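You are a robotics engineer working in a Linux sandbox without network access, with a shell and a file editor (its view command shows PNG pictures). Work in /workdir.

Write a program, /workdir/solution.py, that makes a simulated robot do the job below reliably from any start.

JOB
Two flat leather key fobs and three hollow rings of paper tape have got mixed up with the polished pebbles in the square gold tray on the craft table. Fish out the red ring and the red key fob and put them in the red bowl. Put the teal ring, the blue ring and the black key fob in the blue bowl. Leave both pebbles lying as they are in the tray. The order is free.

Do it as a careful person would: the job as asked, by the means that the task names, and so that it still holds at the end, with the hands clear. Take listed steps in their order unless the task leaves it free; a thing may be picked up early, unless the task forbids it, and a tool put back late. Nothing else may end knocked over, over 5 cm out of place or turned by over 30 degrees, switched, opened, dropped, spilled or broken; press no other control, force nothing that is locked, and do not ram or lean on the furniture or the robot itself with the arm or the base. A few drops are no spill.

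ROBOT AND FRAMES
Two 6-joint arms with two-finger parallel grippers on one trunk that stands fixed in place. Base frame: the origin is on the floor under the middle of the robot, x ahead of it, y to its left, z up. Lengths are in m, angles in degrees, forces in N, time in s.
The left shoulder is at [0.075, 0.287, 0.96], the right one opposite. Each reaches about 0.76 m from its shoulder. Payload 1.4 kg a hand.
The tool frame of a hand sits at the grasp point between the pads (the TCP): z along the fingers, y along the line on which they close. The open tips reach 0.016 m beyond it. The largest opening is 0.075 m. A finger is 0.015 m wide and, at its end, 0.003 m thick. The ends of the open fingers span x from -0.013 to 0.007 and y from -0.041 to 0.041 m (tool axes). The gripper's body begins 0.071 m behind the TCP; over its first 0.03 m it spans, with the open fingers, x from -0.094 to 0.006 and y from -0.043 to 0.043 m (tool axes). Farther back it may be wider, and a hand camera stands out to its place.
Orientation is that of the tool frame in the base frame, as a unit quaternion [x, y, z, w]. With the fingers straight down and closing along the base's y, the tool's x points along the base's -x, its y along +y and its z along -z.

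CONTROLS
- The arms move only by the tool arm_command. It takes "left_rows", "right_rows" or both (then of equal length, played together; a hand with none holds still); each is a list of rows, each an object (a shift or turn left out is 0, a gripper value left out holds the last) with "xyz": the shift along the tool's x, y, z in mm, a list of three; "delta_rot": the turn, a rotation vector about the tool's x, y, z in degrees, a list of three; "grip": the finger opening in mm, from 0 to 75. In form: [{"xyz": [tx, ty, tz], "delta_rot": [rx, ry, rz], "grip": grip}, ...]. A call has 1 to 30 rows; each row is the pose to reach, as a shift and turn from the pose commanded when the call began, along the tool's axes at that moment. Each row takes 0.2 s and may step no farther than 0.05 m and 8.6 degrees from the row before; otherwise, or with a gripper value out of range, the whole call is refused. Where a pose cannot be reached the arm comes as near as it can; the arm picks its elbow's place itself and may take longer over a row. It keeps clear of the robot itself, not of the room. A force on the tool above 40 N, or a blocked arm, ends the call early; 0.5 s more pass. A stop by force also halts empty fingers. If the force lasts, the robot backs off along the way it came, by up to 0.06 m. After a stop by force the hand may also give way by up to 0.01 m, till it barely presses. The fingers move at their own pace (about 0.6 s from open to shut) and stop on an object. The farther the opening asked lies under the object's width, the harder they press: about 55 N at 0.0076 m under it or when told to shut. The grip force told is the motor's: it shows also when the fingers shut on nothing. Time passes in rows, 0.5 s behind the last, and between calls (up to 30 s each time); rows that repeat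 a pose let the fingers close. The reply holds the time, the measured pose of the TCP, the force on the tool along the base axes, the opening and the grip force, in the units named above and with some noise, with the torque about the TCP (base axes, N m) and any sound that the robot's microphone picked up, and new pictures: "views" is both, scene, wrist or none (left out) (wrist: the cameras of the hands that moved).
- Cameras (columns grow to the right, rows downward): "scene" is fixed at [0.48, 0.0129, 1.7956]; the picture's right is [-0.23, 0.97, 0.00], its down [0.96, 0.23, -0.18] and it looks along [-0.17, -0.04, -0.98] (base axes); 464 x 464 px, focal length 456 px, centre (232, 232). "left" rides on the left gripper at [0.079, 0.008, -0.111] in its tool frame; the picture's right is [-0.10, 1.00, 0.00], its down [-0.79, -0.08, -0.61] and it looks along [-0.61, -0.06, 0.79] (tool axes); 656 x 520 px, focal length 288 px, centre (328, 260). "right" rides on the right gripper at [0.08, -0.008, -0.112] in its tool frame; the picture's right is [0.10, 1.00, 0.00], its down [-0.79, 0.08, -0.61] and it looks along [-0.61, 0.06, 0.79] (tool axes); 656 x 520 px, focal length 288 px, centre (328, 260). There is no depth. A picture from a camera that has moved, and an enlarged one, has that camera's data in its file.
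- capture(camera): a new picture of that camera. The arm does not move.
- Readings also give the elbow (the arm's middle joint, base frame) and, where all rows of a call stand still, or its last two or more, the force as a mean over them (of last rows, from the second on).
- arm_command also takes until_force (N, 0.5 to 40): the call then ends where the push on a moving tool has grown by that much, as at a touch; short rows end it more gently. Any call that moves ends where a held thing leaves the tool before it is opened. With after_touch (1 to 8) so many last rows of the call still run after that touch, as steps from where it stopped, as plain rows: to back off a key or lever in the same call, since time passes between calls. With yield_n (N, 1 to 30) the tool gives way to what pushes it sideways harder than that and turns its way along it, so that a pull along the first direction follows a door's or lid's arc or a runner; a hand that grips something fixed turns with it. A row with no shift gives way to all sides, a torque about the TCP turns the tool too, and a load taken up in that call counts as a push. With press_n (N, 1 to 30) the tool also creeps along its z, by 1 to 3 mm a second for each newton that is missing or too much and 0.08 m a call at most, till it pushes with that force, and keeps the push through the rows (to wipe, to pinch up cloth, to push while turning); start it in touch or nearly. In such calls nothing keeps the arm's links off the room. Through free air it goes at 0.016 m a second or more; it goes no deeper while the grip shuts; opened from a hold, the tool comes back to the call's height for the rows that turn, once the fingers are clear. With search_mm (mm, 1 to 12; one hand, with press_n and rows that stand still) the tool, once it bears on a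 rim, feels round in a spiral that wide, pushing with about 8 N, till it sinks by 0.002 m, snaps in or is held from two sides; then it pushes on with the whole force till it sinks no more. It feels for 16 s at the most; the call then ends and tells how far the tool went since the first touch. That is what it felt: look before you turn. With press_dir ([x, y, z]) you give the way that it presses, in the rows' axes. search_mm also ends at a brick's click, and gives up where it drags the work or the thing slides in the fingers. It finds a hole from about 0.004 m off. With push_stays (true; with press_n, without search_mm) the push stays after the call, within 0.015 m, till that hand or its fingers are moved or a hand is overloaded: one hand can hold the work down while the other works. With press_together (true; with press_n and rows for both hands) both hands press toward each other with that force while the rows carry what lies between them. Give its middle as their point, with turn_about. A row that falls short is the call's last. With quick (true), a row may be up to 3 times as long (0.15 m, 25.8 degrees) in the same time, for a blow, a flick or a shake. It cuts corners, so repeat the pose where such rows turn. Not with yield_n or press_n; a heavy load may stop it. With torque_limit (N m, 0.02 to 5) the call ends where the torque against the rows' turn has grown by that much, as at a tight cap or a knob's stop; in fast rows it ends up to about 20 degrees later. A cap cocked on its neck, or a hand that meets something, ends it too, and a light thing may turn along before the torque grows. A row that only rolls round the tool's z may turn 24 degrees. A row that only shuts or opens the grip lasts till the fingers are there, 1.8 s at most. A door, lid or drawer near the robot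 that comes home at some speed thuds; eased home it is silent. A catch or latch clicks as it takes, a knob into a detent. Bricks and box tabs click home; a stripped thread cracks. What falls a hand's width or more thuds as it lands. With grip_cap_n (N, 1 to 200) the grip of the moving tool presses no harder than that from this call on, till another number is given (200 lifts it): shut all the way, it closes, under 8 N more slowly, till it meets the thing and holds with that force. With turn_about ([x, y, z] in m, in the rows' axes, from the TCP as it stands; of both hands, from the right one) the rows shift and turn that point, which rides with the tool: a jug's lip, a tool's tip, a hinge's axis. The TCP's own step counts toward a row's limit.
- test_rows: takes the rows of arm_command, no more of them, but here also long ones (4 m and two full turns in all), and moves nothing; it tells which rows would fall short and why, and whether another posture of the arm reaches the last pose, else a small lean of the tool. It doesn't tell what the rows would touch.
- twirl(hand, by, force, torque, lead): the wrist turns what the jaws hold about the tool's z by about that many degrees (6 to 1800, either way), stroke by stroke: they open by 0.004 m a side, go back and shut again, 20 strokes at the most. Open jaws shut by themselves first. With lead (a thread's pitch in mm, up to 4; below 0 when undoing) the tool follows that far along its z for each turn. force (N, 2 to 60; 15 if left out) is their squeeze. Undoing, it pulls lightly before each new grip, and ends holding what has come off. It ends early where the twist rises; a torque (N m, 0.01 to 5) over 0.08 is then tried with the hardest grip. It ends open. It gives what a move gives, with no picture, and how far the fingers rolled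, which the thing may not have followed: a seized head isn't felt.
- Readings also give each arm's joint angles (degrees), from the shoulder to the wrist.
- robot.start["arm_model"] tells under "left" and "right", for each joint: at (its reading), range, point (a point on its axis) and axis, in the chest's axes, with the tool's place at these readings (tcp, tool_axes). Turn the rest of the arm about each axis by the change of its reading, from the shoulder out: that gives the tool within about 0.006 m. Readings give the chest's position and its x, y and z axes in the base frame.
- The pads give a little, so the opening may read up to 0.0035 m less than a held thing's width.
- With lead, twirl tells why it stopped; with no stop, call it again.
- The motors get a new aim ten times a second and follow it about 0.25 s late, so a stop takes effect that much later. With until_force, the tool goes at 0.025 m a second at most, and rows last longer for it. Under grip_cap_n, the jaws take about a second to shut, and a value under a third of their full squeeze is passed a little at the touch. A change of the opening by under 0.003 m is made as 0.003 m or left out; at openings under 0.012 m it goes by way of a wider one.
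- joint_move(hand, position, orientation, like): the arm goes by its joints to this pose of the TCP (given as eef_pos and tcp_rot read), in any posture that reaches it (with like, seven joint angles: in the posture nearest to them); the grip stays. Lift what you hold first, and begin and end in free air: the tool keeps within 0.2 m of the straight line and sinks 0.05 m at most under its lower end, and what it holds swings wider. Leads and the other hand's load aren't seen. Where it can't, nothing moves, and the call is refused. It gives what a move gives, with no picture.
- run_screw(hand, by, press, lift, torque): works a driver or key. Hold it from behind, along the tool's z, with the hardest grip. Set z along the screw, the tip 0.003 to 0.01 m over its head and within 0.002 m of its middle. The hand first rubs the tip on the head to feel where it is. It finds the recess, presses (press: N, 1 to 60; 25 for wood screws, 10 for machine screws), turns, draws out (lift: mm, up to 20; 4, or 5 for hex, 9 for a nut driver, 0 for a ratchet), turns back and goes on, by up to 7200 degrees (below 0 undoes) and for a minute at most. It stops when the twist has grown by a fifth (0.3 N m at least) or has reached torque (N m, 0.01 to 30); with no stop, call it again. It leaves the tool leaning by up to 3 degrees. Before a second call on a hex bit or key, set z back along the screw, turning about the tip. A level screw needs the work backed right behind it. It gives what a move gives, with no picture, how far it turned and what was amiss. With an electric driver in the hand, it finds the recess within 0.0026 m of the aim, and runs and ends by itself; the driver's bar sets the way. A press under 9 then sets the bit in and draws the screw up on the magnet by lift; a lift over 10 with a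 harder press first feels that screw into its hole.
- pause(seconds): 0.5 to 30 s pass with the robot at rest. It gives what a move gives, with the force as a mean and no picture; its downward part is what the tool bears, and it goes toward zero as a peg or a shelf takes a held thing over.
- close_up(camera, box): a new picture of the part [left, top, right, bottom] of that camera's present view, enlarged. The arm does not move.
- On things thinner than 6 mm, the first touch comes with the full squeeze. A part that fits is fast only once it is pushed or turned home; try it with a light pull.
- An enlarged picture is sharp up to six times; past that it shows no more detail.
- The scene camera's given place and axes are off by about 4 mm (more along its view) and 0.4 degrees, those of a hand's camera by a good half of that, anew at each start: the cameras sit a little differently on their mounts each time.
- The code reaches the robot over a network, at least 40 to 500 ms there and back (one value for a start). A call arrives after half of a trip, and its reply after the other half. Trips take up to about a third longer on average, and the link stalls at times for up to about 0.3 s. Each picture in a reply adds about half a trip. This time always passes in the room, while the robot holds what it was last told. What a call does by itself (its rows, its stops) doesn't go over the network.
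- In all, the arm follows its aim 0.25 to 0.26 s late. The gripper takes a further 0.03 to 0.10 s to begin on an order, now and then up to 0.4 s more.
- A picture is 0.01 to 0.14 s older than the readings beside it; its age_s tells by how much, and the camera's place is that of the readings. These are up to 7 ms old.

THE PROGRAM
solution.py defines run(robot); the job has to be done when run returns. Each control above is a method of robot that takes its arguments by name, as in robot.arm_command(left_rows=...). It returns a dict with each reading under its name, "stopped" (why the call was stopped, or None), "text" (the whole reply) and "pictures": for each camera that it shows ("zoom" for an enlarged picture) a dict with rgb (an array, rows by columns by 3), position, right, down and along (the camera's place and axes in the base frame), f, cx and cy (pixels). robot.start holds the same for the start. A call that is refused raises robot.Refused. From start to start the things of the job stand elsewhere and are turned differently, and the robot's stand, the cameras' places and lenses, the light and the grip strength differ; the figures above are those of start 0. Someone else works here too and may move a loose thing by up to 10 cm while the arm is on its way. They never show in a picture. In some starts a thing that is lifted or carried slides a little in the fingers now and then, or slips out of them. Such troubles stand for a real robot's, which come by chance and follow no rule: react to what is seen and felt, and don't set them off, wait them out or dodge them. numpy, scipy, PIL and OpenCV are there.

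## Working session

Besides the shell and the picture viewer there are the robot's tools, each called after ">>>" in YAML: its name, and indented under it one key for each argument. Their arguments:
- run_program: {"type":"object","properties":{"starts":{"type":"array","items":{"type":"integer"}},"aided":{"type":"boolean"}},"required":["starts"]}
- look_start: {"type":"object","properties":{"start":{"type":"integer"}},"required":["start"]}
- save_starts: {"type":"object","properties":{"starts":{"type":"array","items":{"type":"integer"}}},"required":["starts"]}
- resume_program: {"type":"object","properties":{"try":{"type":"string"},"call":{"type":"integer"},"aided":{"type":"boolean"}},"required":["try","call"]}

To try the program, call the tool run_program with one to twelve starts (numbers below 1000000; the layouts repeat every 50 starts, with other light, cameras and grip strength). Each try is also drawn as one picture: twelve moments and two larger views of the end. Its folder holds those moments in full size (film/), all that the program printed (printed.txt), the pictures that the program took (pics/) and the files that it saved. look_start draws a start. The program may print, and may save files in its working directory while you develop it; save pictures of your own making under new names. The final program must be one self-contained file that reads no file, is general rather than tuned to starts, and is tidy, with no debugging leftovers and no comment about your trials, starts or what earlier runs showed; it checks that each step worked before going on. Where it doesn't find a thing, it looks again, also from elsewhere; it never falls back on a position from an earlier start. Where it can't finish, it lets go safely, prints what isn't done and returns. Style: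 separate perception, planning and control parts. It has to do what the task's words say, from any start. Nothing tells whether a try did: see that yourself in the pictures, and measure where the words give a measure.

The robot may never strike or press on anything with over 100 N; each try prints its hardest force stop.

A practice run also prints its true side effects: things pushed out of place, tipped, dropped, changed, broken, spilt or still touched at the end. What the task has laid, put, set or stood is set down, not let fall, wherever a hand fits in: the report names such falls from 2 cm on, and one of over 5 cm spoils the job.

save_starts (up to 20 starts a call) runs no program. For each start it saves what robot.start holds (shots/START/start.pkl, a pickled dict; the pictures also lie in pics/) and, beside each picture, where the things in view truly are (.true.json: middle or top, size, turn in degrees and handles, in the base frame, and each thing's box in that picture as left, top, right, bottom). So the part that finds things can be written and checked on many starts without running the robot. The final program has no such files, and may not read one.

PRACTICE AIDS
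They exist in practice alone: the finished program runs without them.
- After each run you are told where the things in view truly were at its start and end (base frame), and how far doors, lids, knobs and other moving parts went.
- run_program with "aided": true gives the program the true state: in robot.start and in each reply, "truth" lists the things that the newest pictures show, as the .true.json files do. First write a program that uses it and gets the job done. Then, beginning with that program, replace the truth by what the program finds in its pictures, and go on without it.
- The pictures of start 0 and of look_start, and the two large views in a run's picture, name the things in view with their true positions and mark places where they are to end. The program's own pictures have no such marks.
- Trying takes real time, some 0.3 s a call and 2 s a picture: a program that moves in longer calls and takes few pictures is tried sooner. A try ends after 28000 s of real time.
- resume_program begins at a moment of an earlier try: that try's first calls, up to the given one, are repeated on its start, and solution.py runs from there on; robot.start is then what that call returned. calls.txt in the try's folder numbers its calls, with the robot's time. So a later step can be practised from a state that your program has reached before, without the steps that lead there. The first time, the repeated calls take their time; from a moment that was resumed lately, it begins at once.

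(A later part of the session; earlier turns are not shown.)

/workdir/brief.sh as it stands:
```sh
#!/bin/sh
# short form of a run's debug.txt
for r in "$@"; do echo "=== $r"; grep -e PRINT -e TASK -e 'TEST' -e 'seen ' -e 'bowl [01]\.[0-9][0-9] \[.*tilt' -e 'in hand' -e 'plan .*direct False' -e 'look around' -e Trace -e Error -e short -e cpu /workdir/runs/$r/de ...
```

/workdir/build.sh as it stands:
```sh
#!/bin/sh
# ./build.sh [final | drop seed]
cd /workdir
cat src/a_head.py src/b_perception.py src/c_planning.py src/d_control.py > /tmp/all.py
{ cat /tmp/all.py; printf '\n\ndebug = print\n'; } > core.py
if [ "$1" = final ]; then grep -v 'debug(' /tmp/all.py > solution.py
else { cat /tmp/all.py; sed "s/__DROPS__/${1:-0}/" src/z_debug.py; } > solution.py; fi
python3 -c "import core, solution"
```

```bash
cd /workdir && ./brief.sh 021_start53 && sed -n 10,48p runs/021_start53/debug.txt | cut -c1-170; ./build.sh 0; wc -c solution.py
```

```text
=== 021_start53

TASK red key fob 0 | s1.00 s0.98 h0.77 b0.96 h0.88 b0.77
TASK red ring 0 | s0.97 s0.98 h0.54 b0.94 h0.93 b0.94
TASK black key fob 1 | s1.00 s0.98 h0.98 b1.00 h0.98 b1.00
TASK teal ring 1 | s0.98 s0.98 h0.92 b0.98 h0.93 b0.96
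TASK blue ring 1 | s0.98 s0.99 h0.82 b1.00 h0.98 b0.95 <PRINT Done: all five things were set down and seen in their bowls.> <cpu 37.851171502>
  blue ring 1.00 [ 0.4093 -0.0056  0.812 ] tilt 0
  red key fob 1.00 [ 0.4228 -0.2253  0.8068] tilt 0
  black key fob 0.98 [0.4482 0.2705 0.8422] tilt 0
  pebbles [array([ 0.565, -0.003]), array([ 0.488, -0.002])]
TASK red key fob 0
    plan right direct True lean 6 closing [0.93 0.37] width 0.060 gap 0.070 cost 10.5 of 10.5
      [log 6 ['right'] ]
    seen 1.00 [-0.8 10.1  0.1] tilt 5
    support [1.   0.95] sight [0.8 0.9] tilt 4 moved [-0.1 -1.  -0.5]
    error [  2.3 -10.2  -0.7] [-0.7  1.1  0.2] mount 1.00
    plan right direct True lean 6 closing [0.9  0.43] width 0.060 gap 0.070 cost 10.1 of 10.1
      miss [ -0.5  10.4 -17.8] [ 0.7 -1.3  2.9] lag [ 1.8  1.2 -1.6]
      miss [-4.1  1.4 -1.7] [0.1 0.8 0.9] lag [-2.3  2.5 -3.3]
      miss [-0.1  0.6  2.1] [0.2 0.1 0.2] lag [-2.4  3.1 -1.2]
      miss [ -0.1   0.6 -22.9] [0.2 0.1 0.2] lag [-2.4  3.1 -1.2]
      miss [-1.4 -0.1 -1.7] [0.2 0.1 0.1] lag [-3.8  3.  -2.9]
      [log 10 ['right'] ]
    seen 0.98 [0.9 1.4 1.4] tilt 4
    support [0.92 0.98] sight [0.8 0.8] tilt 4 moved [ 0.2 -0.1  1.1]
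    error [  1.6 -11.3  -0.6] [-1.1  1.2  0. ] mount 1.00
      down [ -0.5   0.9 -24.7] [ 0.6 -0.   0.3] lag -2.9 of 11.2 F [-0.4, 0.0, 1.2]
      down [  0.3  -1.1 -16.1] [-0.1 -0.1 -0. ] lag -4.3 of 11.2 F [0.4, 0.5, 1.7]
      down [ 0.1 -1.1 -7.9] [-0.1  0.1 -0.3] lag -6.1 of 11.2 F [-0.5, -0.2, 1.4]
      down [ 0.6 -0.8 -5.3] [-0.2 -0.1 -0.3] lag -5.5 of 11.2 F [-4.0, -0.5, 2.4]
      down [-0.1 -0.3 -2.3] [-0.1  0.  -0.1] lag -4.5 of 11.2 F [-0.5, -0.1, 1.8]
      down [ 0.2 -0.3  1.1] [-0.1  0.  -0.1] lag -6.4 of 11.2 F [1.1, 0.0, 2.4]
      down [ 0.2 -0.4  1.2] [-0.1  0.  -0.1] lag -8.2 of 11.2 F [0.8, -0.2, 4.9]
      down [ 0.1 -0.1  1.4] [-0.1  0.  -0.1] lag -9.8 of 11.2 F [0.8, 0.8, 5.7]
      down [0.1 0.  1.5] [-0.1  0.  -0.1] lag -11.1 of 11.2 F [1.7, 0.7, 5.4]
    gap 0.0593 force 9.0 at [ 1.2 -1.1  1.6]
    release cost 0.0 lean 10 closing [-0.17  0.98] seat [  0.    0.  -19.5]
      rise 67.2 lag -11.0
      rise 3.4 lag 7.3
      rise -3.9 lag 3.1
      [log 24 ['right'] ]
    in hand 0.77 or 0.79 [ 0.3 -0.3 -0.2  0.8  3.7 -0.2]
    bowl 0.96 [ 3.6 -2.2 -0.7] tilt 2
    error [ -2.1 -10.2   0.2] [ 0.2  1.2 -0.1] mount 1.00
      miss [  4.    0.7 -23.4] [-0.5 -0.5  0.7] lag [-0.   1.4  1.5]
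83914 solution.py
```

>>> run_program:
  starts: [20,21,22,23,24,25]

```text
start 20: the program ran to its end; ended at 327 s after 192 calls; force stops 0; side effects: none; picture: runs/022_start20/film.png
truly, at the start (base frame, m): paper tape roll middle [0.525, -0.1, 0.812], turned 90.0 degrees; cat bowl middle [0.507, -0.293, 0.82], turned 43.0 degrees; paper tape roll middle [0.525, 0.005, 0.812], turned 90.0 degrees; cat bowl middle [0.503, 0.247, 0.82], turned 18.0 degrees; paper tape roll middle [0.41, -0.05, 0.812], turned 90.0 degrees; leather key fob middle [0.455, 0.015, 0.806], turned -180.0 degrees; leather key fob middle [0.455, -0.115, 0.806], turned -180.0 degrees; gold tray middle [0.475, -0.05, 0.822], turned 90.0 degrees; polished pebble middle [0.49, -0.048, 0.813], turned -180.0 degrees; polished pebble middle [0.565, -0.047, 0.813], turned 90.0 degrees
truly, at the end (base frame, m): paper tape roll middle [0.507, -0.293, 0.816], turned 60.0 degrees; cat bowl middle [0.507, -0.293, 0.82], turned 43.0 degrees; paper tape roll middle [0.529, 0.245, 0.816], turned 108.0 degrees; cat bowl middle [0.502, 0.247, 0.82], turned 18.0 degrees; paper tape roll middle [0.477, 0.25, 0.816], turned 130.0 degrees; leather key fob middle [0.5, 0.249, 0.807], turned -100.0 degrees; leather key fob middle [0.508, -0.293, 0.807], turned 90.0 degrees
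Done: all five things were set down and seen in their bowls.

start 21: the program ran to its end; ended at 274 s after 180 calls; force stops 0; side effects: none; picture: runs/022_start21/film.png
truly, at the start (base frame, m): paper tape roll middle [0.475, 0.0, 0.812], turned 90.0 degrees; cat bowl middle [0.373, -0.183, 0.82], turned 3.0 degrees; paper tape roll middle [0.475, 0.105, 0.812], turned 90.0 degrees; cat bowl middle [0.394, 0.382, 0.82], turned 167.0 degrees; paper tape roll middle [0.36, 0.05, 0.812], turned 90.0 degrees; leather key fob middle [0.405, 0.115, 0.806], turned -180.0 degrees; leather key fob middle [0.405, -0.015, 0.806], turned -180.0 degrees; leather key fob middle [0.63, -0.23, 0.802], turned 90.0 degrees; felt flower middle [0.61, -0.14, 0.804], turned 90.0 degrees; gold tray middle [0.425, 0.05, 0.822], turned 90.0 degrees; polished pebble middle [0.44, 0.052, 0.813], turned 180.0 degrees; leftover yarn ball middle [0.61, -0.48, 0.825], turned 90.0 degrees; polished pebble middle [0.515, 0.053, 0.813], turned 90.0 degrees; wooden star plaque middle [0.636, -0.06, 0.804], turned 90.0 degrees; settled paint bottle middle [0.73, -0.44, 0.847], turned 90.0 degrees; resin pendant mould middle [0.62, 0.11, 0.808], turned 90.0 degrees
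truly, at the end (base frame, m): paper tape roll middle [0.374, -0.184, 0.816], turned 73.0 degrees; cat bowl middle [0.373, -0.183, 0.82], turned 3.0 degrees; paper tape roll middle [0.419, 0.388, 0.816], turned 121.0 degrees; cat bowl middle [0.394, 0.382, 0.82], turned 168.0 degrees; paper tape roll middle [0.372, 0.375, 0.816], turned 149.0 degrees; leather key fob middle [0.393, 0.384, 0.807], turned -80.0 degrees; leather key fob middle [0.374, -0.183, 0.807], turned 110.0 degrees; leftover yarn ball middle [0.61, -0.48, 0.825], turned 90.0 degrees; thread spool middle [0.63, 0.58, 0.826], turned 90.0 degrees; badge blank middle [0.63, 0.49, 0.802], turned 90.0 degrees; badge blank middle [0.63, 0.43, 0.802], turned 90.0 degrees
Done: all five things were set down and seen in their bowls.

start 22: the program ran to its end; ended at 275 s after 181 calls; force stops 0; side effects: none; picture: runs/022_start22/film.png
truly, at the start (base frame, m): paper tape roll middle [0.525, 0.0, 0.812], turned 90.0 degrees; cat bowl middle [0.448, -0.172, 0.82], turned -94.0 degrees; paper tape roll middle [0.525, 0.105, 0.812], turned 90.0 degrees; cat bowl middle [0.46, 0.326, 0.82], turned 159.0 degrees; paper tape roll middle [0.41, 0.05, 0.812], turned 90.0 degrees; leather key fob middle [0.455, 0.115, 0.806], turned -180.0 degrees; leather key fob middle [0.455, -0.015, 0.806], turned -180.0 degrees; gold tray middle [0.475, 0.05, 0.822], turned 90.0 degrees; polished pebble middle [0.49, 0.052, 0.813], turned 180.0 degrees; polished pebble middle [0.565, 0.053, 0.813], turned 90.0 degrees
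truly, at the end (base frame, m): paper tape roll middle [0.449, -0.171, 0.816], turned 79.0 degrees; cat bowl middle [0.448, -0.172, 0.82], turned -94.0 degrees; paper tape roll middle [0.486, 0.329, 0.816], turned 113.0 degrees; cat bowl middle [0.46, 0.326, 0.82], turned 159.0 degrees; paper tape roll middle [0.437, 0.324, 0.816], turned 141.0 degrees; leather key fob middle [0.459, 0.327, 0.807], turned -90.0 degrees; leather key fob middle [0.447, -0.173, 0.807], turned 110.0 degrees
Done: all five things were set down and seen in their bowls.

start 23: the program ran to its end; ended at 322 s after 185 calls; force stops 0; side effects: none; picture: runs/022_start23/film.png
truly, at the start (base frame, m): paper tape roll middle [0.575, 0.0, 0.812], turned 90.0 degrees; cat bowl middle [0.469, -0.266, 0.82], turned 175.0 degrees; paper tape roll middle [0.575, 0.105, 0.812], turned 90.0 degrees; cat bowl middle [0.546, 0.323, 0.82], turned 96.0 degrees; paper tape roll middle [0.46, 0.05, 0.812], turned 90.0 degrees; leather key fob middle [0.505, 0.115, 0.806], turned -180.0 degrees; leather key fob middle [0.505, -0.015, 0.806], turned -180.0 degrees; leather key fob middle [0.73, -0.23, 0.802], turned 90.0 degrees; felt flower middle [0.71, -0.14, 0.804], turned 90.0 degrees; gold tray middle [0.525, 0.05, 0.822], turned 90.0 degrees; leftover yarn ball middle [0.71, -0.48, 0.825], turned 90.0 degrees; polished pebble middle [0.54, 0.052, 0.813], turned 180.0 degrees; polished pebble middle [0.615, 0.053, 0.813], turned 90.0 degrees; wooden star plaque middle [0.736, -0.06, 0.804], turned 90.0 degrees
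truly, at the end (base frame, m): paper tape roll middle [0.47, -0.266, 0.816], turned 79.0 degrees; cat bowl middle [0.469, -0.266, 0.82], turned 175.0 degrees; paper tape roll middle [0.559, 0.347, 0.816], turned 161.0 degrees; cat bowl middle [0.546, 0.323, 0.82], turned 96.0 degrees; paper tape roll middle [0.533, 0.302, 0.816], turned 180.0 degrees; leather key fob middle [0.547, 0.323, 0.807], turned -10.0 degrees; leather key fob middle [0.469, -0.266, 0.807], turned 101.0 degrees
truly, parts that move: glue gun dock power switch turns from 0 (shut) to 24 (open) degrees: -0 at the start, -0 to -0 on the way, -0 at the end
Done: all five things were set down and seen in their bowls.

start 24: the program ran to its end; ended at 288 s after 193 calls; force stops 0; side effects: none; picture: runs/022_start24/film.png
truly, at the start (base frame, m): paper tape roll middle [0.525, -0.05, 0.812], turned 90.0 degrees; cat bowl middle [0.528, -0.223, 0.82], turned -94.0 degrees; paper tape roll middle [0.525, 0.055, 0.812], turned 90.0 degrees; cat bowl middle [0.546, 0.223, 0.82], turned -166.0 degrees; paper tape roll middle [0.41, 0.0, 0.812], turned 90.0 degrees; leather key fob middle [0.455, 0.065, 0.806], turned -180.0 degrees; leather key fob middle [0.455, -0.065, 0.806], turned -180.0 degrees; gold tray middle [0.475, 0.0, 0.822], turned 90.0 degrees; polished pebble middle [0.49, 0.002, 0.813], turned 180.0 degrees; polished pebble middle [0.565, 0.003, 0.813], turned 90.0 degrees
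truly, at the end (base frame, m): paper tape roll middle [0.529, -0.224, 0.816], turned 64.0 degrees; cat bowl middle [0.528, -0.223, 0.82], turned -94.0 degrees; paper tape roll middle [0.572, 0.22, 0.816], turned 103.0 degrees; cat bowl middle [0.546, 0.223, 0.82], turned -166.0 degrees; paper tape roll middle [0.52, 0.224, 0.816], turned 129.0 degrees; leather key fob middle [0.545, 0.226, 0.807], turned -150.0 degrees; leather key fob middle [0.527, -0.221, 0.807], turned 99.0 degrees
Done: all five things were set down and seen in their bowls.

start 25: the program ran to its end; ended at 294 s after 184 calls; force stops 0; side effects: none; picture: runs/022_start25/film.png
truly, at the start (base frame, m): paper tape roll middle [0.575, -0.1, 0.812], turned 90.0 degrees; cat bowl middle [0.552, -0.363, 0.82], turned 22.0 degrees; paper tape roll middle [0.575, 0.005, 0.812], turned 90.0 degrees; cat bowl middle [0.447, 0.25, 0.82], turned 44.0 degrees; paper tape roll middle [0.46, -0.05, 0.812], turned 90.0 degrees; leather key fob middle [0.505, 0.015, 0.806], turned -180.0 degrees; leather key fob middle [0.505, -0.115, 0.806], turned -180.0 degrees; gold tray middle [0.525, -0.05, 0.822], turned 90.0 degrees; polished pebble middle [0.54, -0.048, 0.813], turned -180.0 degrees; polished pebble middle [0.615, -0.047, 0.813], turned 90.0 degrees
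truly, at the end (base frame, m): paper tape roll middle [0.553, -0.364, 0.816], turned 58.0 degrees; cat bowl middle [0.552, -0.363, 0.82], turned 22.0 degrees; paper tape roll middle [0.499, 0.299, 0.816], turned 103.0 degrees; cat bowl middle [0.472, 0.298, 0.82], turned 45.0 degrees; paper tape roll middle [0.447, 0.295, 0.816], turned 136.0 degrees; leather key fob middle [0.47, 0.299, 0.807], turned -89.0 degrees; leather key fob middle [0.553, -0.362, 0.807], turned 80.0 degrees
Done: all five things were set down and seen in their bowls.
```

```bash
cd /workdir && ./brief.sh 022_start20 022_start21 022_start22 022_start23 022_start24 022_start25
```

```text
=== 022_start20

TASK red key fob 1 | s1.00 s1.00 h1.00 b0.91 h0.97 b0.82
TASK red ring 1 | s0.99 s0.99 h0.87 b0.92 h0.96 b0.88
TASK black key fob 1 | s1.00 s1.00 h0.93 b1.00 h0.98 b1.00
TASK teal ring 1 | s0.97 s0.98 h0.89 b1.00 h0.93 b0.98
TASK blue ring 1 | s1.00 s0.99 h0.87 b0.98 h1.00 b1.00 <PRINT Done: all five things were set down and seen in their bowls.> <cpu 38.024169351000005>
=== 022_start21

TASK red key fob 1 | s1.00 s1.00 h0.95 b0.98 h0.97 b0.88
TASK red ring 1 | s0.99 s0.99 h0.95 b0.98 h0.94 b0.96
TASK black key fob 1 | s1.00 s1.00 h0.96 b0.98 h0.96 b1.00
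TASK teal ring 1 | s0.99 s0.98 h0.89 b1.00 h0.87 b1.00
TASK blue ring 1 | s0.99 s0.99 h0.94 b1.00 h0.97 b0.98 <PRINT Done: all five things were set down and seen in their bowls.> <cpu 49.631678316999995>
=== 022_start22

TASK red key fob 1 | s1.00 s1.00 h1.00 b0.90 h0.90 b0.96
TASK red ring 1 | s0.98 s0.98 h0.95 b0.98 h0.92 b0.92
TASK black key fob 1 | s1.00 s1.00 h1.00 b1.00 h0.93 b1.00
TASK teal ring 1 | s0.99 s0.99 h0.94 b1.00 h0.90 b0.98
TASK blue ring 1 | s0.99 s0.99 h0.88 b0.95 h1.00 b0.91 <PRINT Done: all five things were set down and seen in their bowls.> <cpu 35.725162557>
=== 022_start23

TASK red key fob 1 | s1.00 s1.00 h0.95 b0.92 h0.95 b0.94
TASK red ring 1 | s0.99 s0.99 h0.93 b0.98 h0.85 b1.00
TASK black key fob 1 | s1.00 s1.00 h1.00 b1.00 h1.00 b1.00
TASK teal ring 1 | s0.99 s0.99 h0.90 b1.00 h0.95 b0.96
TASK blue ring 1 | s0.99 s0.99 h0.89 b1.00 h0.87 b0.93 <PRINT Done: all five things were set down and seen in their bowls.> <cpu 36.045203826>
=== 022_start24

TASK red key fob 1 | s1.00 s1.00 h0.93 b0.94 h1.00 b0.77
TASK red ring 1 | s0.99 s0.99 h0.98 b0.93 h0.99 b0.84
TASK black key fob 1 | s1.00 s1.00 h0.98 b1.00 h0.90 b1.00
TASK teal ring 1 | s0.99 s0.98 h0.86 b0.98 h0.90 b1.00
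TASK blue ring 1 | s0.99 s0.99 h0.98 b1.00 h0.88 b1.00 <PRINT Done: all five things were set down and seen in their bowls.> <cpu 37.188001529>
=== 022_start25

TASK red key fob 1 | s1.00 s1.00 h1.00 b0.94 h0.97 b1.00
TASK red ring 1 | s0.99 s0.99 h0.87 b0.98 h0.97 b1.00
TASK black key fob 1 | s1.00 s1.00 h1.00 b0.96 h0.96 b0.98 h0.89 b1.00
TASK teal ring 1 | s0.99 s0.99 h0.94 b1.00 h0.99 b1.00
TASK blue ring 1 | s0.99 s0.99 h0.95 b1.00 h0.99 b0.98 <PRINT Done: all five things were set down and seen in their bowls.> <cpu 38.296302059999995>
```

View /workdir/runs/022_start25/film.png

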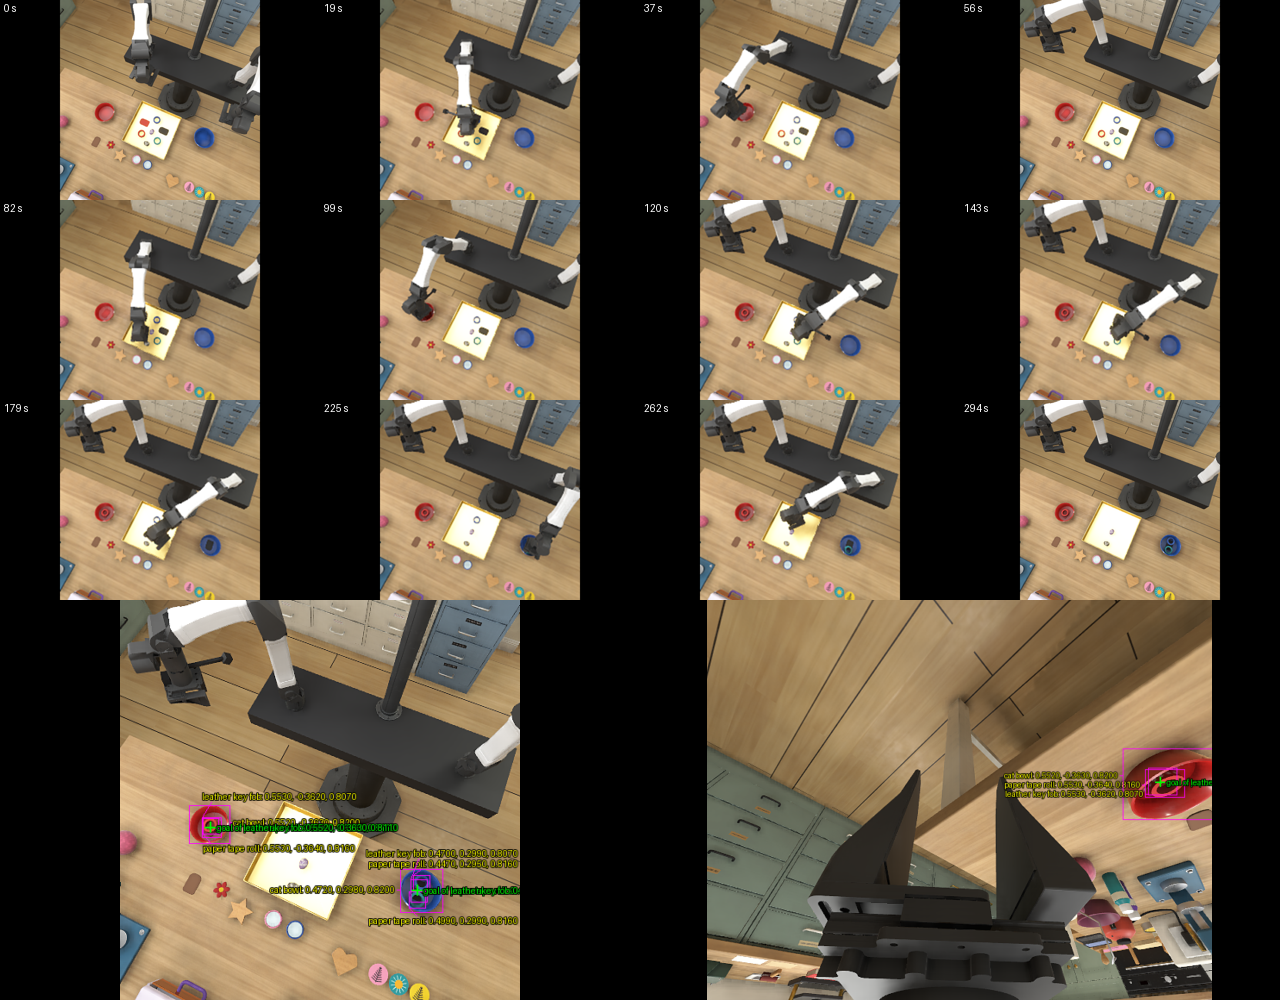

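```bash
cd /workdir && ./build.sh 7 && grep -n "^DROPS" solution.py
```

```text
1656:DROPS = 7
```

>>> run_program:
  starts: [72,74,71,73,70,75]

```text
start 72: the program ran to its end; ended at 479 s after 306 calls; force stops 0; side effects: none; picture: runs/023_start72/film.png
truly, at the start (base frame, m): paper tape roll middle [0.525, 0.0, 0.812], turned 90.0 degrees; cat bowl middle [0.448, -0.172, 0.82], turned -94.0 degrees; paper tape roll middle [0.525, 0.105, 0.812], turned 90.0 degrees; cat bowl middle [0.46, 0.326, 0.82], turned 159.0 degrees; paper tape roll middle [0.41, 0.05, 0.812], turned 90.0 degrees; leather key fob middle [0.455, 0.115, 0.806], turned -180.0 degrees; leather key fob middle [0.455, -0.015, 0.806], turned -180.0 degrees; leather key fob middle [0.68, -0.23, 0.802], turned 90.0 degrees; gold tray middle [0.475, 0.05, 0.822], turned 90.0 degrees; polished pebble middle [0.49, 0.052, 0.813], turned 180.0 degrees; felt flower middle [0.66, -0.14, 0.804], turned 90.0 degrees; leftover yarn ball middle [0.66, -0.48, 0.825], turned 90.0 degrees; polished pebble middle [0.565, 0.053, 0.813], turned 90.0 degrees; wooden star plaque middle [0.686, -0.06, 0.804], turned 90.0 degrees; settled paint bottle middle [0.78, -0.44, 0.847], turned 90.0 degrees; resin pendant mould middle [0.67, 0.04, 0.808], turned 90.0 degrees
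truly, at the end (base frame, m): paper tape roll middle [0.448, -0.171, 0.816], turned 27.0 degrees; cat bowl middle [0.447, -0.17, 0.82], turned -94.0 degrees; paper tape roll middle [0.487, 0.329, 0.816], turned 6.0 degrees; cat bowl middle [0.459, 0.326, 0.82], turned 160.0 degrees; paper tape roll middle [0.436, 0.325, 0.816], turned -76.0 degrees; leather key fob middle [0.458, 0.326, 0.807], turned -89.0 degrees; leather key fob middle [0.447, -0.171, 0.807], turned 110.0 degrees
Setback: test drop
Setback: test drop
Setback: test drop
Setback: test drop
Setback: test drop
Done: all five things were set down and seen in their bowls.

start 74: the program ran to its end; ended at 917 s after 472 calls; force stops 0; side effects: none; picture: runs/023_start74/film.png
truly, at the start (base frame, m): paper tape roll middle [0.525, -0.05, 0.812], turned 90.0 degrees; cat bowl middle [0.528, -0.223, 0.82], turned -94.0 degrees; paper tape roll middle [0.525, 0.055, 0.812], turned 90.0 degrees; cat bowl middle [0.546, 0.223, 0.82], turned -166.0 degrees; paper tape roll middle [0.41, 0.0, 0.812], turned 90.0 degrees; leather key fob middle [0.455, 0.065, 0.806], turned -180.0 degrees; leather key fob middle [0.455, -0.065, 0.806], turned -180.0 degrees; leather key fob middle [0.68, -0.28, 0.802], turned 90.0 degrees; felt flower middle [0.66, -0.19, 0.804], turned 90.0 degrees; gold tray middle [0.475, 0.0, 0.822], turned 90.0 degrees; polished pebble middle [0.49, 0.002, 0.813], turned 180.0 degrees; leftover yarn ball middle [0.66, -0.53, 0.825], turned 90.0 degrees; polished pebble middle [0.565, 0.003, 0.813], turned 90.0 degrees; wooden star plaque middle [0.686, -0.11, 0.804], turned 90.0 degrees; resin pendant mould middle [0.67, -0.01, 0.808], turned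 90.0 degrees; settled paint bottle middle [0.78, -0.49, 0.847], turned 90.0 degrees
truly, at the end (base frame, m): paper tape roll middle [0.55, -0.269, 0.827], turned -169.0 degrees; cat bowl middle [0.577, -0.263, 0.82], turned -95.0 degrees; paper tape roll middle [0.571, 0.218, 0.825], turned -11.0 degrees; cat bowl middle [0.546, 0.223, 0.82], turned -166.0 degrees; paper tape roll middle [0.575, 0.218, 0.851], turned 102.0 degrees; leather key fob middle [0.529, 0.226, 0.807], turned -101.0 degrees; leather key fob middle [0.579, -0.267, 0.807], turned -167.0 degrees
truly, parts that move: eyelet press ram slides from 0 (shut) to 40 (open) mm: -0 at the start, -0 to -0 on the way, -0 at the end
Setback: test drop
Setback: test drop
Setback: the red ring is not to be seen
Setback: the red ring is not to be seen
Setback: test drop
Setback: test drop
Setback: test drop
Setback: the red ring is not to be seen
Setback: the red ring is not to be seen
Setback: the red ring is not to be seen
Setback: the red ring is not to be seen
Setback: the red ring is not to be seen
Not done: the red ring was not seen in the red bowl.

start 71: the program ran to its end; ended at 487 s after 290 calls; force stops 0; side effects: none; picture: runs/023_start71/film.png
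truly, at the start (base frame, m): paper tape roll middle [0.475, 0.0, 0.812], turned 90.0 degrees; cat bowl middle [0.373, -0.183, 0.82], turned 3.0 degrees; paper tape roll middle [0.475, 0.105, 0.812], turned 90.0 degrees; cat bowl middle [0.394, 0.382, 0.82], turned 167.0 degrees; paper tape roll middle [0.36, 0.05, 0.812], turned 90.0 degrees; leather key fob middle [0.405, 0.115, 0.806], turned -180.0 degrees; leather key fob middle [0.405, -0.015, 0.806], turned -180.0 degrees; leather key fob middle [0.63, -0.23, 0.802], turned 90.0 degrees; felt flower middle [0.61, -0.14, 0.804], turned 90.0 degrees; leftover yarn ball middle [0.61, -0.48, 0.825], turned 90.0 degrees; gold tray middle [0.425, 0.05, 0.822], turned 90.0 degrees; polished pebble middle [0.44, 0.052, 0.813], turned 180.0 degrees; polished pebble middle [0.515, 0.053, 0.813], turned 90.0 degrees; wooden star plaque middle [0.636, -0.06, 0.804], turned 90.0 degrees; settled paint bottle middle [0.73, -0.44, 0.847], turned 90.0 degrees; resin pendant mould middle [0.62, 0.11, 0.808], turned 90.0 degrees
truly, at the end (base frame, m): paper tape roll middle [0.415, -0.246, 0.816], turned -10.0 degrees; cat bowl middle [0.415, -0.242, 0.82], turned 5.0 degrees; paper tape roll middle [0.418, 0.388, 0.816], turned 89.0 degrees; cat bowl middle [0.394, 0.382, 0.82], turned 167.0 degrees; paper tape roll middle [0.367, 0.374, 0.83], turned -167.0 degrees; leather key fob middle [0.393, 0.382, 0.807], turned -79.0 degrees; leather key fob middle [0.413, -0.243, 0.807], turned -171.0 degrees; leftover yarn ball middle [0.61, -0.48, 0.825], turned 90.0 degrees; thread spool middle [0.63, 0.58, 0.826], turned 90.0 degrees; badge blank middle [0.63, 0.49, 0.802], turned 90.0 degrees
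Setback: test drop
Setback: test drop
Setback: test drop
Setback: test drop
Setback: test drop
Done: all five things were set down and seen in their bowls.

start 73: the program ran to its end; ended at 455 s after 313 calls; force stops 0; side effects: key fob black was dropped, not set down; leather key fob was let fall 6 cm into its place; picture: runs/023_start73/film.png
truly, at the start (base frame, m): paper tape roll middle [0.575, 0.0, 0.812], turned 90.0 degrees; cat bowl middle [0.469, -0.266, 0.82], turned 175.0 degrees; paper tape roll middle [0.575, 0.105, 0.812], turned 90.0 degrees; cat bowl middle [0.546, 0.323, 0.82], turned 96.0 degrees; paper tape roll middle [0.46, 0.05, 0.812], turned 90.0 degrees; leather key fob middle [0.505, 0.115, 0.806], turned -180.0 degrees; leather key fob middle [0.505, -0.015, 0.806], turned -180.0 degrees; gold tray middle [0.525, 0.05, 0.822], turned 90.0 degrees; polished pebble middle [0.54, 0.052, 0.813], turned 180.0 degrees; polished pebble middle [0.615, 0.053, 0.813], turned 90.0 degrees
truly, at the end (base frame, m): paper tape roll middle [0.469, -0.266, 0.816], turned 74.0 degrees; cat bowl middle [0.469, -0.266, 0.82], turned 175.0 degrees; paper tape roll middle [0.571, 0.324, 0.816], turned 162.0 degrees; cat bowl middle [0.546, 0.323, 0.82], turned 96.0 degrees; paper tape roll middle [0.523, 0.323, 0.816], turned -103.0 degrees; leather key fob middle [0.546, 0.323, 0.807], turned 99.0 degrees; leather key fob middle [0.466, -0.267, 0.807], turned 99.0 degrees
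Setback: test drop
Setback: test drop
Setback: test drop
Setback: test drop
Setback: test drop
Done: all five things were set down and seen in their bowls.

start 70: the program ran to its end; ended at 592 s after 323 calls; force stops 0; side effects: none; picture: runs/023_start70/film.png
truly, at the start (base frame, m): paper tape roll middle [0.525, -0.1, 0.812], turned 90.0 degrees; cat bowl middle [0.507, -0.293, 0.82], turned 43.0 degrees; paper tape roll middle [0.525, 0.005, 0.812], turned 90.0 degrees; cat bowl middle [0.503, 0.247, 0.82], turned 18.0 degrees; paper tape roll middle [0.41, -0.05, 0.812], turned 90.0 degrees; leather key fob middle [0.455, 0.015, 0.806], turned -180.0 degrees; leather key fob middle [0.455, -0.115, 0.806], turned -180.0 degrees; gold tray middle [0.475, -0.05, 0.822], turned 90.0 degrees; polished pebble middle [0.49, -0.048, 0.813], turned -180.0 degrees; polished pebble middle [0.565, -0.047, 0.813], turned 90.0 degrees; badge blank middle [0.68, 0.27, 0.802], turned 90.0 degrees; badge blank middle [0.68, 0.33, 0.802], turned 90.0 degrees; felt flower middle [0.66, -0.24, 0.804], turned 90.0 degrees; badge blank middle [0.68, 0.39, 0.802], turned 90.0 degrees
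truly, at the end (base frame, m): paper tape roll middle [0.434, -0.286, 0.816], turned -151.0 degrees; cat bowl middle [0.435, -0.287, 0.82], turned 44.0 degrees; paper tape roll middle [0.53, 0.246, 0.816], turned 82.0 degrees; cat bowl middle [0.503, 0.247, 0.82], turned 18.0 degrees; paper tape roll middle [0.477, 0.247, 0.816], turned 121.0 degrees; leather key fob middle [0.504, 0.249, 0.807], turned -101.0 degrees; leather key fob middle [0.435, -0.287, 0.807], turned 100.0 degrees
Setback: test drop
Setback: test drop
Setback: stopped in row 4 (left hand): the held thing left the tool; the commanded pose is
Setback: test drop
Setback: stopped in row 7 (left hand): the held thing left the tool; the commanded pose is
Setback: test drop
Done: all five things were set down and seen in their bowls.

start 75: the program ran to its end; ended at 491 s after 306 calls; force stops 0; side effects: key fob black was dropped, not set down; key fob red was dropped, not set down; leather key fob was let fall 6 cm into its place; leather key fob was let fall 5 cm into its place; picture: runs/023_start75/film.png
truly, at the start (base frame, m): paper tape roll middle [0.575, -0.1, 0.812], turned 90.0 degrees; cat bowl middle [0.552, -0.363, 0.82], turned 22.0 degrees; paper tape roll middle [0.575, 0.005, 0.812], turned 90.0 degrees; cat bowl middle [0.447, 0.25, 0.82], turned 44.0 degrees; paper tape roll middle [0.46, -0.05, 0.812], turned 90.0 degrees; leather key fob middle [0.505, 0.015, 0.806], turned -180.0 degrees; leather key fob middle [0.505, -0.115, 0.806], turned -180.0 degrees; gold tray middle [0.525, -0.05, 0.822], turned 90.0 degrees; polished pebble middle [0.54, -0.048, 0.813], turned 180.0 degrees; polished pebble middle [0.615, -0.047, 0.813], turned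 90.0 degrees
truly, at the end (base frame, m): paper tape roll middle [0.554, -0.364, 0.816], turned -115.0 degrees; cat bowl middle [0.552, -0.363, 0.82], turned 22.0 degrees; paper tape roll middle [0.474, 0.247, 0.816], turned 133.0 degrees; cat bowl middle [0.449, 0.25, 0.82], turned 45.0 degrees; paper tape roll middle [0.425, 0.254, 0.816], turned 114.0 degrees; leather key fob middle [0.448, 0.252, 0.807], turned 90.0 degrees; leather key fob middle [0.552, -0.363, 0.807], turned -100.0 degrees
truly, parts that move: eyelet press ram slides from 0 (shut) to 40 (open) mm: -0 at the start, -0 to -0 on the way, -0 at the end
Setback: test drop
Setback: test drop
Setback: test drop
Setback: test drop
Setback: test drop
Done: all five things were set down and seen in their bowls.
```

```bash
cd /workdir && ./brief.sh 023_start74 023_start71 023_start73 023_start75 023_start70 | cut -c1-260; grep -n "TASK\|log .*scene\|red ring [01]" runs/023_start74/debug.txt | head -40
```

```text
=== 023_start74

TASK red key fob 1 | s1.00 s1.00 <TEST DROP red key fob [ 0.488 -0.145  0.899]> <PRINT Setback: test drop>
TASK red key fob 2 | s1.00 s1.00 h0.98 b0.96 h1.00 b0.98
TASK red ring 1 | s0.99 s0.99 <TEST DROP red ring [ 0.565 -0.224  0.902]> <PRINT Setback: test drop>
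TASK red ring 2 | <    look around [ 0.564 -0.226  0.899] 0.59 [ 0.533 -0.289  0.831]> <    look around [ 0.574 -0.268  0.84 ] 0.61 [ 0.577 -0.213  0.819]> <    look around [ 0.471 -0.006  0.845] 0.00 [0.522 0.049 0.811]> <    look around [ 0.523 -0.137  0.843
TASK red ring 3 | <    look around [ 0.564 -0.226  0.899] 0.62 [ 0.565 -0.222  0.833]> <    look around [ 0.574 -0.268  0.84 ] 0.66 [ 0.551 -0.264  0.832]> <    look around [ 0.471 -0.007  0.845] 0.00 [0.522 0.05  0.811]> <    look around [ 0.523 -0.137  0.843
TASK black key fob 1 | s1.00 s1.00 <TEST DROP black key fob [0.493 0.152 0.899]> <PRINT Setback: test drop>
TASK black key fob 2 | s1.00 s1.00 h1.00 b0.98 h0.96 b0.98
TASK teal ring 1 | s0.99 s0.99 <TEST DROP teal ring [0.554 0.17  0.884]> <PRINT Setback: test drop>
TASK teal ring 2 | <    look around [0.553 0.17  0.884] 0.95 [0.533 0.183 0.826]> s0.98 s0.89 h0.88 b1.00 h0.97 b0.98
TASK blue ring 1 | s0.99 s0.99 <TEST DROP blue ring [0.444 0.043 0.896]> <PRINT Setback: test drop>
TASK blue ring 2 | s0.99 s0.99 h0.85 b1.00 h0.30 b1.00
TASK blue ring 3 | s0.72 b1.00 s0.96 h0.91 b1.00 h1.00 b1.00 h0.31 b1.00 h0.50 b1.00 h0.55 b1.00 h0.74 b1.00
TASK red ring 4 | <    look around [ 0.564 -0.226  0.899] 0.58 [ 0.563 -0.221  0.825]> <    look around [ 0.574 -0.268  0.841] 0.62 [ 0.549 -0.264  0.836]> <    look around [ 0.471 -0.006  0.845] 0.00 [ 0.489 -0.002  0.796]> <    look around [ 0.523 -0.137  0.
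TASK red ring 5 | <    look around [ 0.564 -0.226  0.899] 0.58 [ 0.56  -0.222  0.831]> <    look around [ 0.574 -0.268  0.841] 0.62 [ 0.549 -0.264  0.837]> <    look around [ 0.471 -0.006  0.845] 0.00 [ 0.489 -0.002  0.795]> <    look around [ 0.523 -0.137  0.
TASK red ring 6 | <    look around [ 0.564 -0.226  0.899] 0.63 [ 0.564 -0.221  0.831]> <    look around [ 0.574 -0.268  0.841] 0.56 [ 0.575 -0.215  0.823]> <    look around [ 0.471 -0.006  0.845] 0.00 [ 0.487 -0.005  0.793]> <    look around [ 0.523 -0.137  0.
TASK red ring 7 | <    look around [ 0.564 -0.226  0.899] 0.58 [ 0.579 -0.317  0.819]> <    look around [ 0.574 -0.268  0.841] 0.61 [ 0.574 -0.217  0.827]> <    look around [ 0.471 -0.006  0.845] 0.00 [ 0.491 -0.     0.792]> <    look around [ 0.523 -0.137  0.
TASK red ring 8 | <    look around [ 0.564 -0.226  0.899] 0.60 [ 0.565 -0.221  0.83 ]> <    look around [ 0.574 -0.268  0.84 ] 0.64 [ 0.55  -0.264  0.835]> <    look around [ 0.471 -0.006  0.845] 0.00 [ 0.486 -0.005  0.797]> <    look around [ 0.523 -0.137  0.
TASK red ring 9 | <    look around [ 0.564 -0.226  0.899] 0.54 [ 0.532 -0.289  0.833]> <    look around [ 0.574 -0.268  0.84 ] 0.78 [ 0.552 -0.266  0.831]> s0.86 s0.77 b1.00 h0.57 b0.89 h0.86 b0.96 <PRINT Not done: the red ring was not seen in the red bowl.> <
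=== 023_start71

TASK red key fob 1 | s1.00 s1.00 <TEST DROP red key fob [ 0.387 -0.153  0.89 ]> <PRINT Setback: test drop>
TASK red key fob 2 | s1.00 s1.00 h0.92 b0.98 h1.00 b0.94
TASK red ring 1 | s0.99 s0.99 <TEST DROP red ring [ 0.477 -0.099  0.889]> <PRINT Setback: test drop>
TASK red ring 2 | s0.86 s0.88 h0.74 b1.00 h0.94 b0.98
TASK black key fob 1 | s1.00 s1.00 <TEST DROP black key fob [0.422 0.264 0.893]> <PRINT Setback: test drop>
TASK black key fob 2 | s1.00 s1.00 h0.98 b1.00 h1.00 b1.00
TASK teal ring 1 | s0.99 s0.99 <TEST DROP teal ring [0.472 0.116 0.904]> <PRINT Setback: test drop>
TASK teal ring 2 | s0.99 s0.99 h0.90 b1.00 h0.93 b0.98
TASK blue ring 1 | s0.98 s0.99 <TEST DROP blue ring [0.386 0.336 0.89 ]> <PRINT Setback: test drop>
TASK blue ring 1 | s1.00 s1.00 h0.86 b1.00 h1.00 b0.96
TASK blue ring 2 | <    look around [0.36  0.372 0.886] 0.72 [0.367 0.404 0.828]> <PRINT Done: all five things were set down and seen in their bowls.> <cpu 72.44245936099999>
=== 023_start73

TASK red key fob 1 | s1.00 s1.00 <TEST DROP red key fob [ 0.512 -0.106  0.885]> <PRINT Setback: test drop>
TASK red key fob 2 | s0.98 s1.00 h0.96 b0.96 h1.00 b1.00
TASK red ring 1 | s0.99 s0.99 <TEST DROP red ring [ 0.544 -0.146  0.892]> <PRINT Setback: test drop>
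TASK red ring 2 | s0.99 s0.99 h0.96 b0.96 h0.96 b0.96
TASK black key fob 1 | s1.00 s1.00 <TEST DROP black key fob [0.536 0.301 0.886]> <PRINT Setback: test drop>
TASK black key fob 1 | s0.98 s0.98 h1.00 b1.00 h0.97 b1.00
TASK teal ring 1 | s0.99 s0.99 <TEST DROP teal ring [0.57  0.222 0.889]> <PRINT Setback: test drop>
TASK teal ring 2 | s0.99 s0.98 h0.87 b1.00 h0.96 b1.00
TASK blue ring 1 | s0.99 s0.99 <TEST DROP blue ring [0.51  0.256 0.89 ]> <PRINT Setback: test drop>
TASK blue ring 2 | s0.99 s1.00 h0.66 b1.00 h0.91 b1.00 <PRINT Done: all five things were set down and seen in their bowls.> <cpu 57.664119662000004>
=== 023_start75

TASK red key fob 1 | s1.00 s1.00 <TEST DROP red key fob [ 0.56  -0.33   0.894]> <PRINT Setback: test drop>
TASK red key fob 1 | s0.86 s1.00 h1.00 b1.00 h0.98 b0.98
TASK red ring 1 | s0.99 s0.99 <TEST DROP red ring [ 0.594 -0.199  0.889]> <PRINT Setback: test drop>
TASK red ring 2 | s0.99 s1.00 h0.92 b1.00 h1.00 b1.00
TASK black key fob 1 | s1.00 s1.00 <TEST DROP black key fob [0.469 0.228 0.888]> <PRINT Setback: test drop>
TASK black key fob 1 | s1.00 s1.00 h1.00 b1.00 h1.00 b0.96
TASK teal ring 1 | s0.99 s0.99 <TEST DROP teal ring [0.542 0.134 0.89 ]> <PRINT Setback: test drop>
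TASK teal ring 2 | s0.97 s0.99 h0.86 b0.98 h0.90 b1.00
TASK blue ring 1 | s0.99 s0.99 <TEST DROP blue ring [ 0.48  -0.007  0.887]> <PRINT Setback: test drop>
TASK blue ring 2 | s0.99 s0.99 h0.82 b1.00 h0.94 b0.94 <PRINT Done: all five things were set down and seen in their bowls.> <cpu 63.787457582>
=== 023_start70

TASK red key fob 1 | s1.00 s1.00 <TEST DROP red key fob [ 0.468 -0.151  0.899]> <PRINT Setback: test drop>
TASK red key fob 2 | s1.00 s1.00 h0.95 b0.96 h0.98 b0.90
TASK red ring 1 | s0.99 s0.99 <TEST DROP red ring [ 0.476 -0.243  0.889]> <PRINT Setback: test drop>
TASK red ring 2 | s0.95 s0.97 h0.85 b0.92 h0.84 b0.92
TASK black key fob 1 | s1.00 s1.00 <    short: stopped in row 4 (left hand): the held thing left the tool; the commanded pose is now the measured > <PRINT Setback: stopped in row 4 (left hand): the held thing left the tool; the commanded pose is now the measu>
TASK black key fob 2 | s1.00 s1.00 h0.98 b1.00 h1.00 b1.00
TASK teal ring 1 | s0.99 s0.99 <TEST DROP teal ring [0.529 0.025 0.895]> <PRINT Setback: test drop>
TASK teal ring 2 | s0.98 s0.99 h0.89 b1.00 h0.96 b1.00
TASK blue ring 1 | s1.00 s0.99 <    short: stopped in row 7 (left hand): the held thing left the tool; the commanded pose is now the measured > <PRINT Setback: stopped in row 7 (left hand): the held thing left the tool; the commanded pose is now the measu>
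TASK blue ring 2 | s0.99 s0.99 <TEST DROP blue ring [0.463 0.019 0.891]> <PRINT Setback: test drop>
TASK blue ring 3 | s0.99 s0.99 h0.83 b0.98 h0.96 b1.00 <PRINT Done: all five things were set down and seen in their bowls.> <cpu 79.22583800400001>
4:      [log 4 ['scene'] ]
11:  red ring 0.95 [ 0.5213 -0.0556  0.812 ] tilt 0
17:TASK red key fob 1
47:      [log 28 ['scene'] ]
54:  red ring 0.95 [ 0.5214 -0.0556  0.812 ] tilt 0
61:TASK red key fob 2
112:      [log 63 ['scene'] ]
119:  red ring 0.95 [ 0.5214 -0.0556  0.812 ] tilt 0
125:TASK red ring 1
154:      [log 86 ['scene'] ]
161:  red ring 0.56 [ 0.5456 -0.2578  0.8276] tilt 57
167:TASK red ring 2
181:      [log 102 ['scene'] ]
188:  red ring 0.48 [ 0.5454 -0.2578  0.8277] tilt 58
194:TASK red ring 3
208:      [log 118 ['scene'] ]
215:  red ring 0.50 [ 0.5455 -0.2577  0.8277] tilt 58
221:TASK black key fob 1
256:      [log 147 ['scene'] ]
263:  red ring 0.57 [ 0.5462 -0.2578  0.8277] tilt 58
270:TASK black key fob 2
318:      [log 179 ['scene'] ]
325:  red ring 0.57 [ 0.5462 -0.258   0.8277] tilt 58
331:TASK teal ring 1
360:      [log 202 ['scene'] ]
367:  red ring 0.48 [ 0.5447 -0.2576  0.8278] tilt 58
373:TASK teal ring 2
425:      [log 237 ['scene'] ]
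432:  red ring 0.53 [ 0.5451 -0.2577  0.8277] tilt 58
438:TASK blue ring 1
466:      [log 259 ['scene'] ]
473:  red ring 0.51 [ 0.5452 -0.2577  0.8277] tilt 58
479:TASK blue ring 2
531:      [log 295 ['scene'] ]
538:  red ring 0.53 [ 0.5457 -0.2579  0.8277] tilt 57
544:TASK blue ring 3
635:      [log 352 ['scene'] ]
642:  red ring 0.54 [ 0.5459 -0.2579  0.8278] tilt 58
648:TASK red ring 4
662:      [log 368 ['scene'] ]
```

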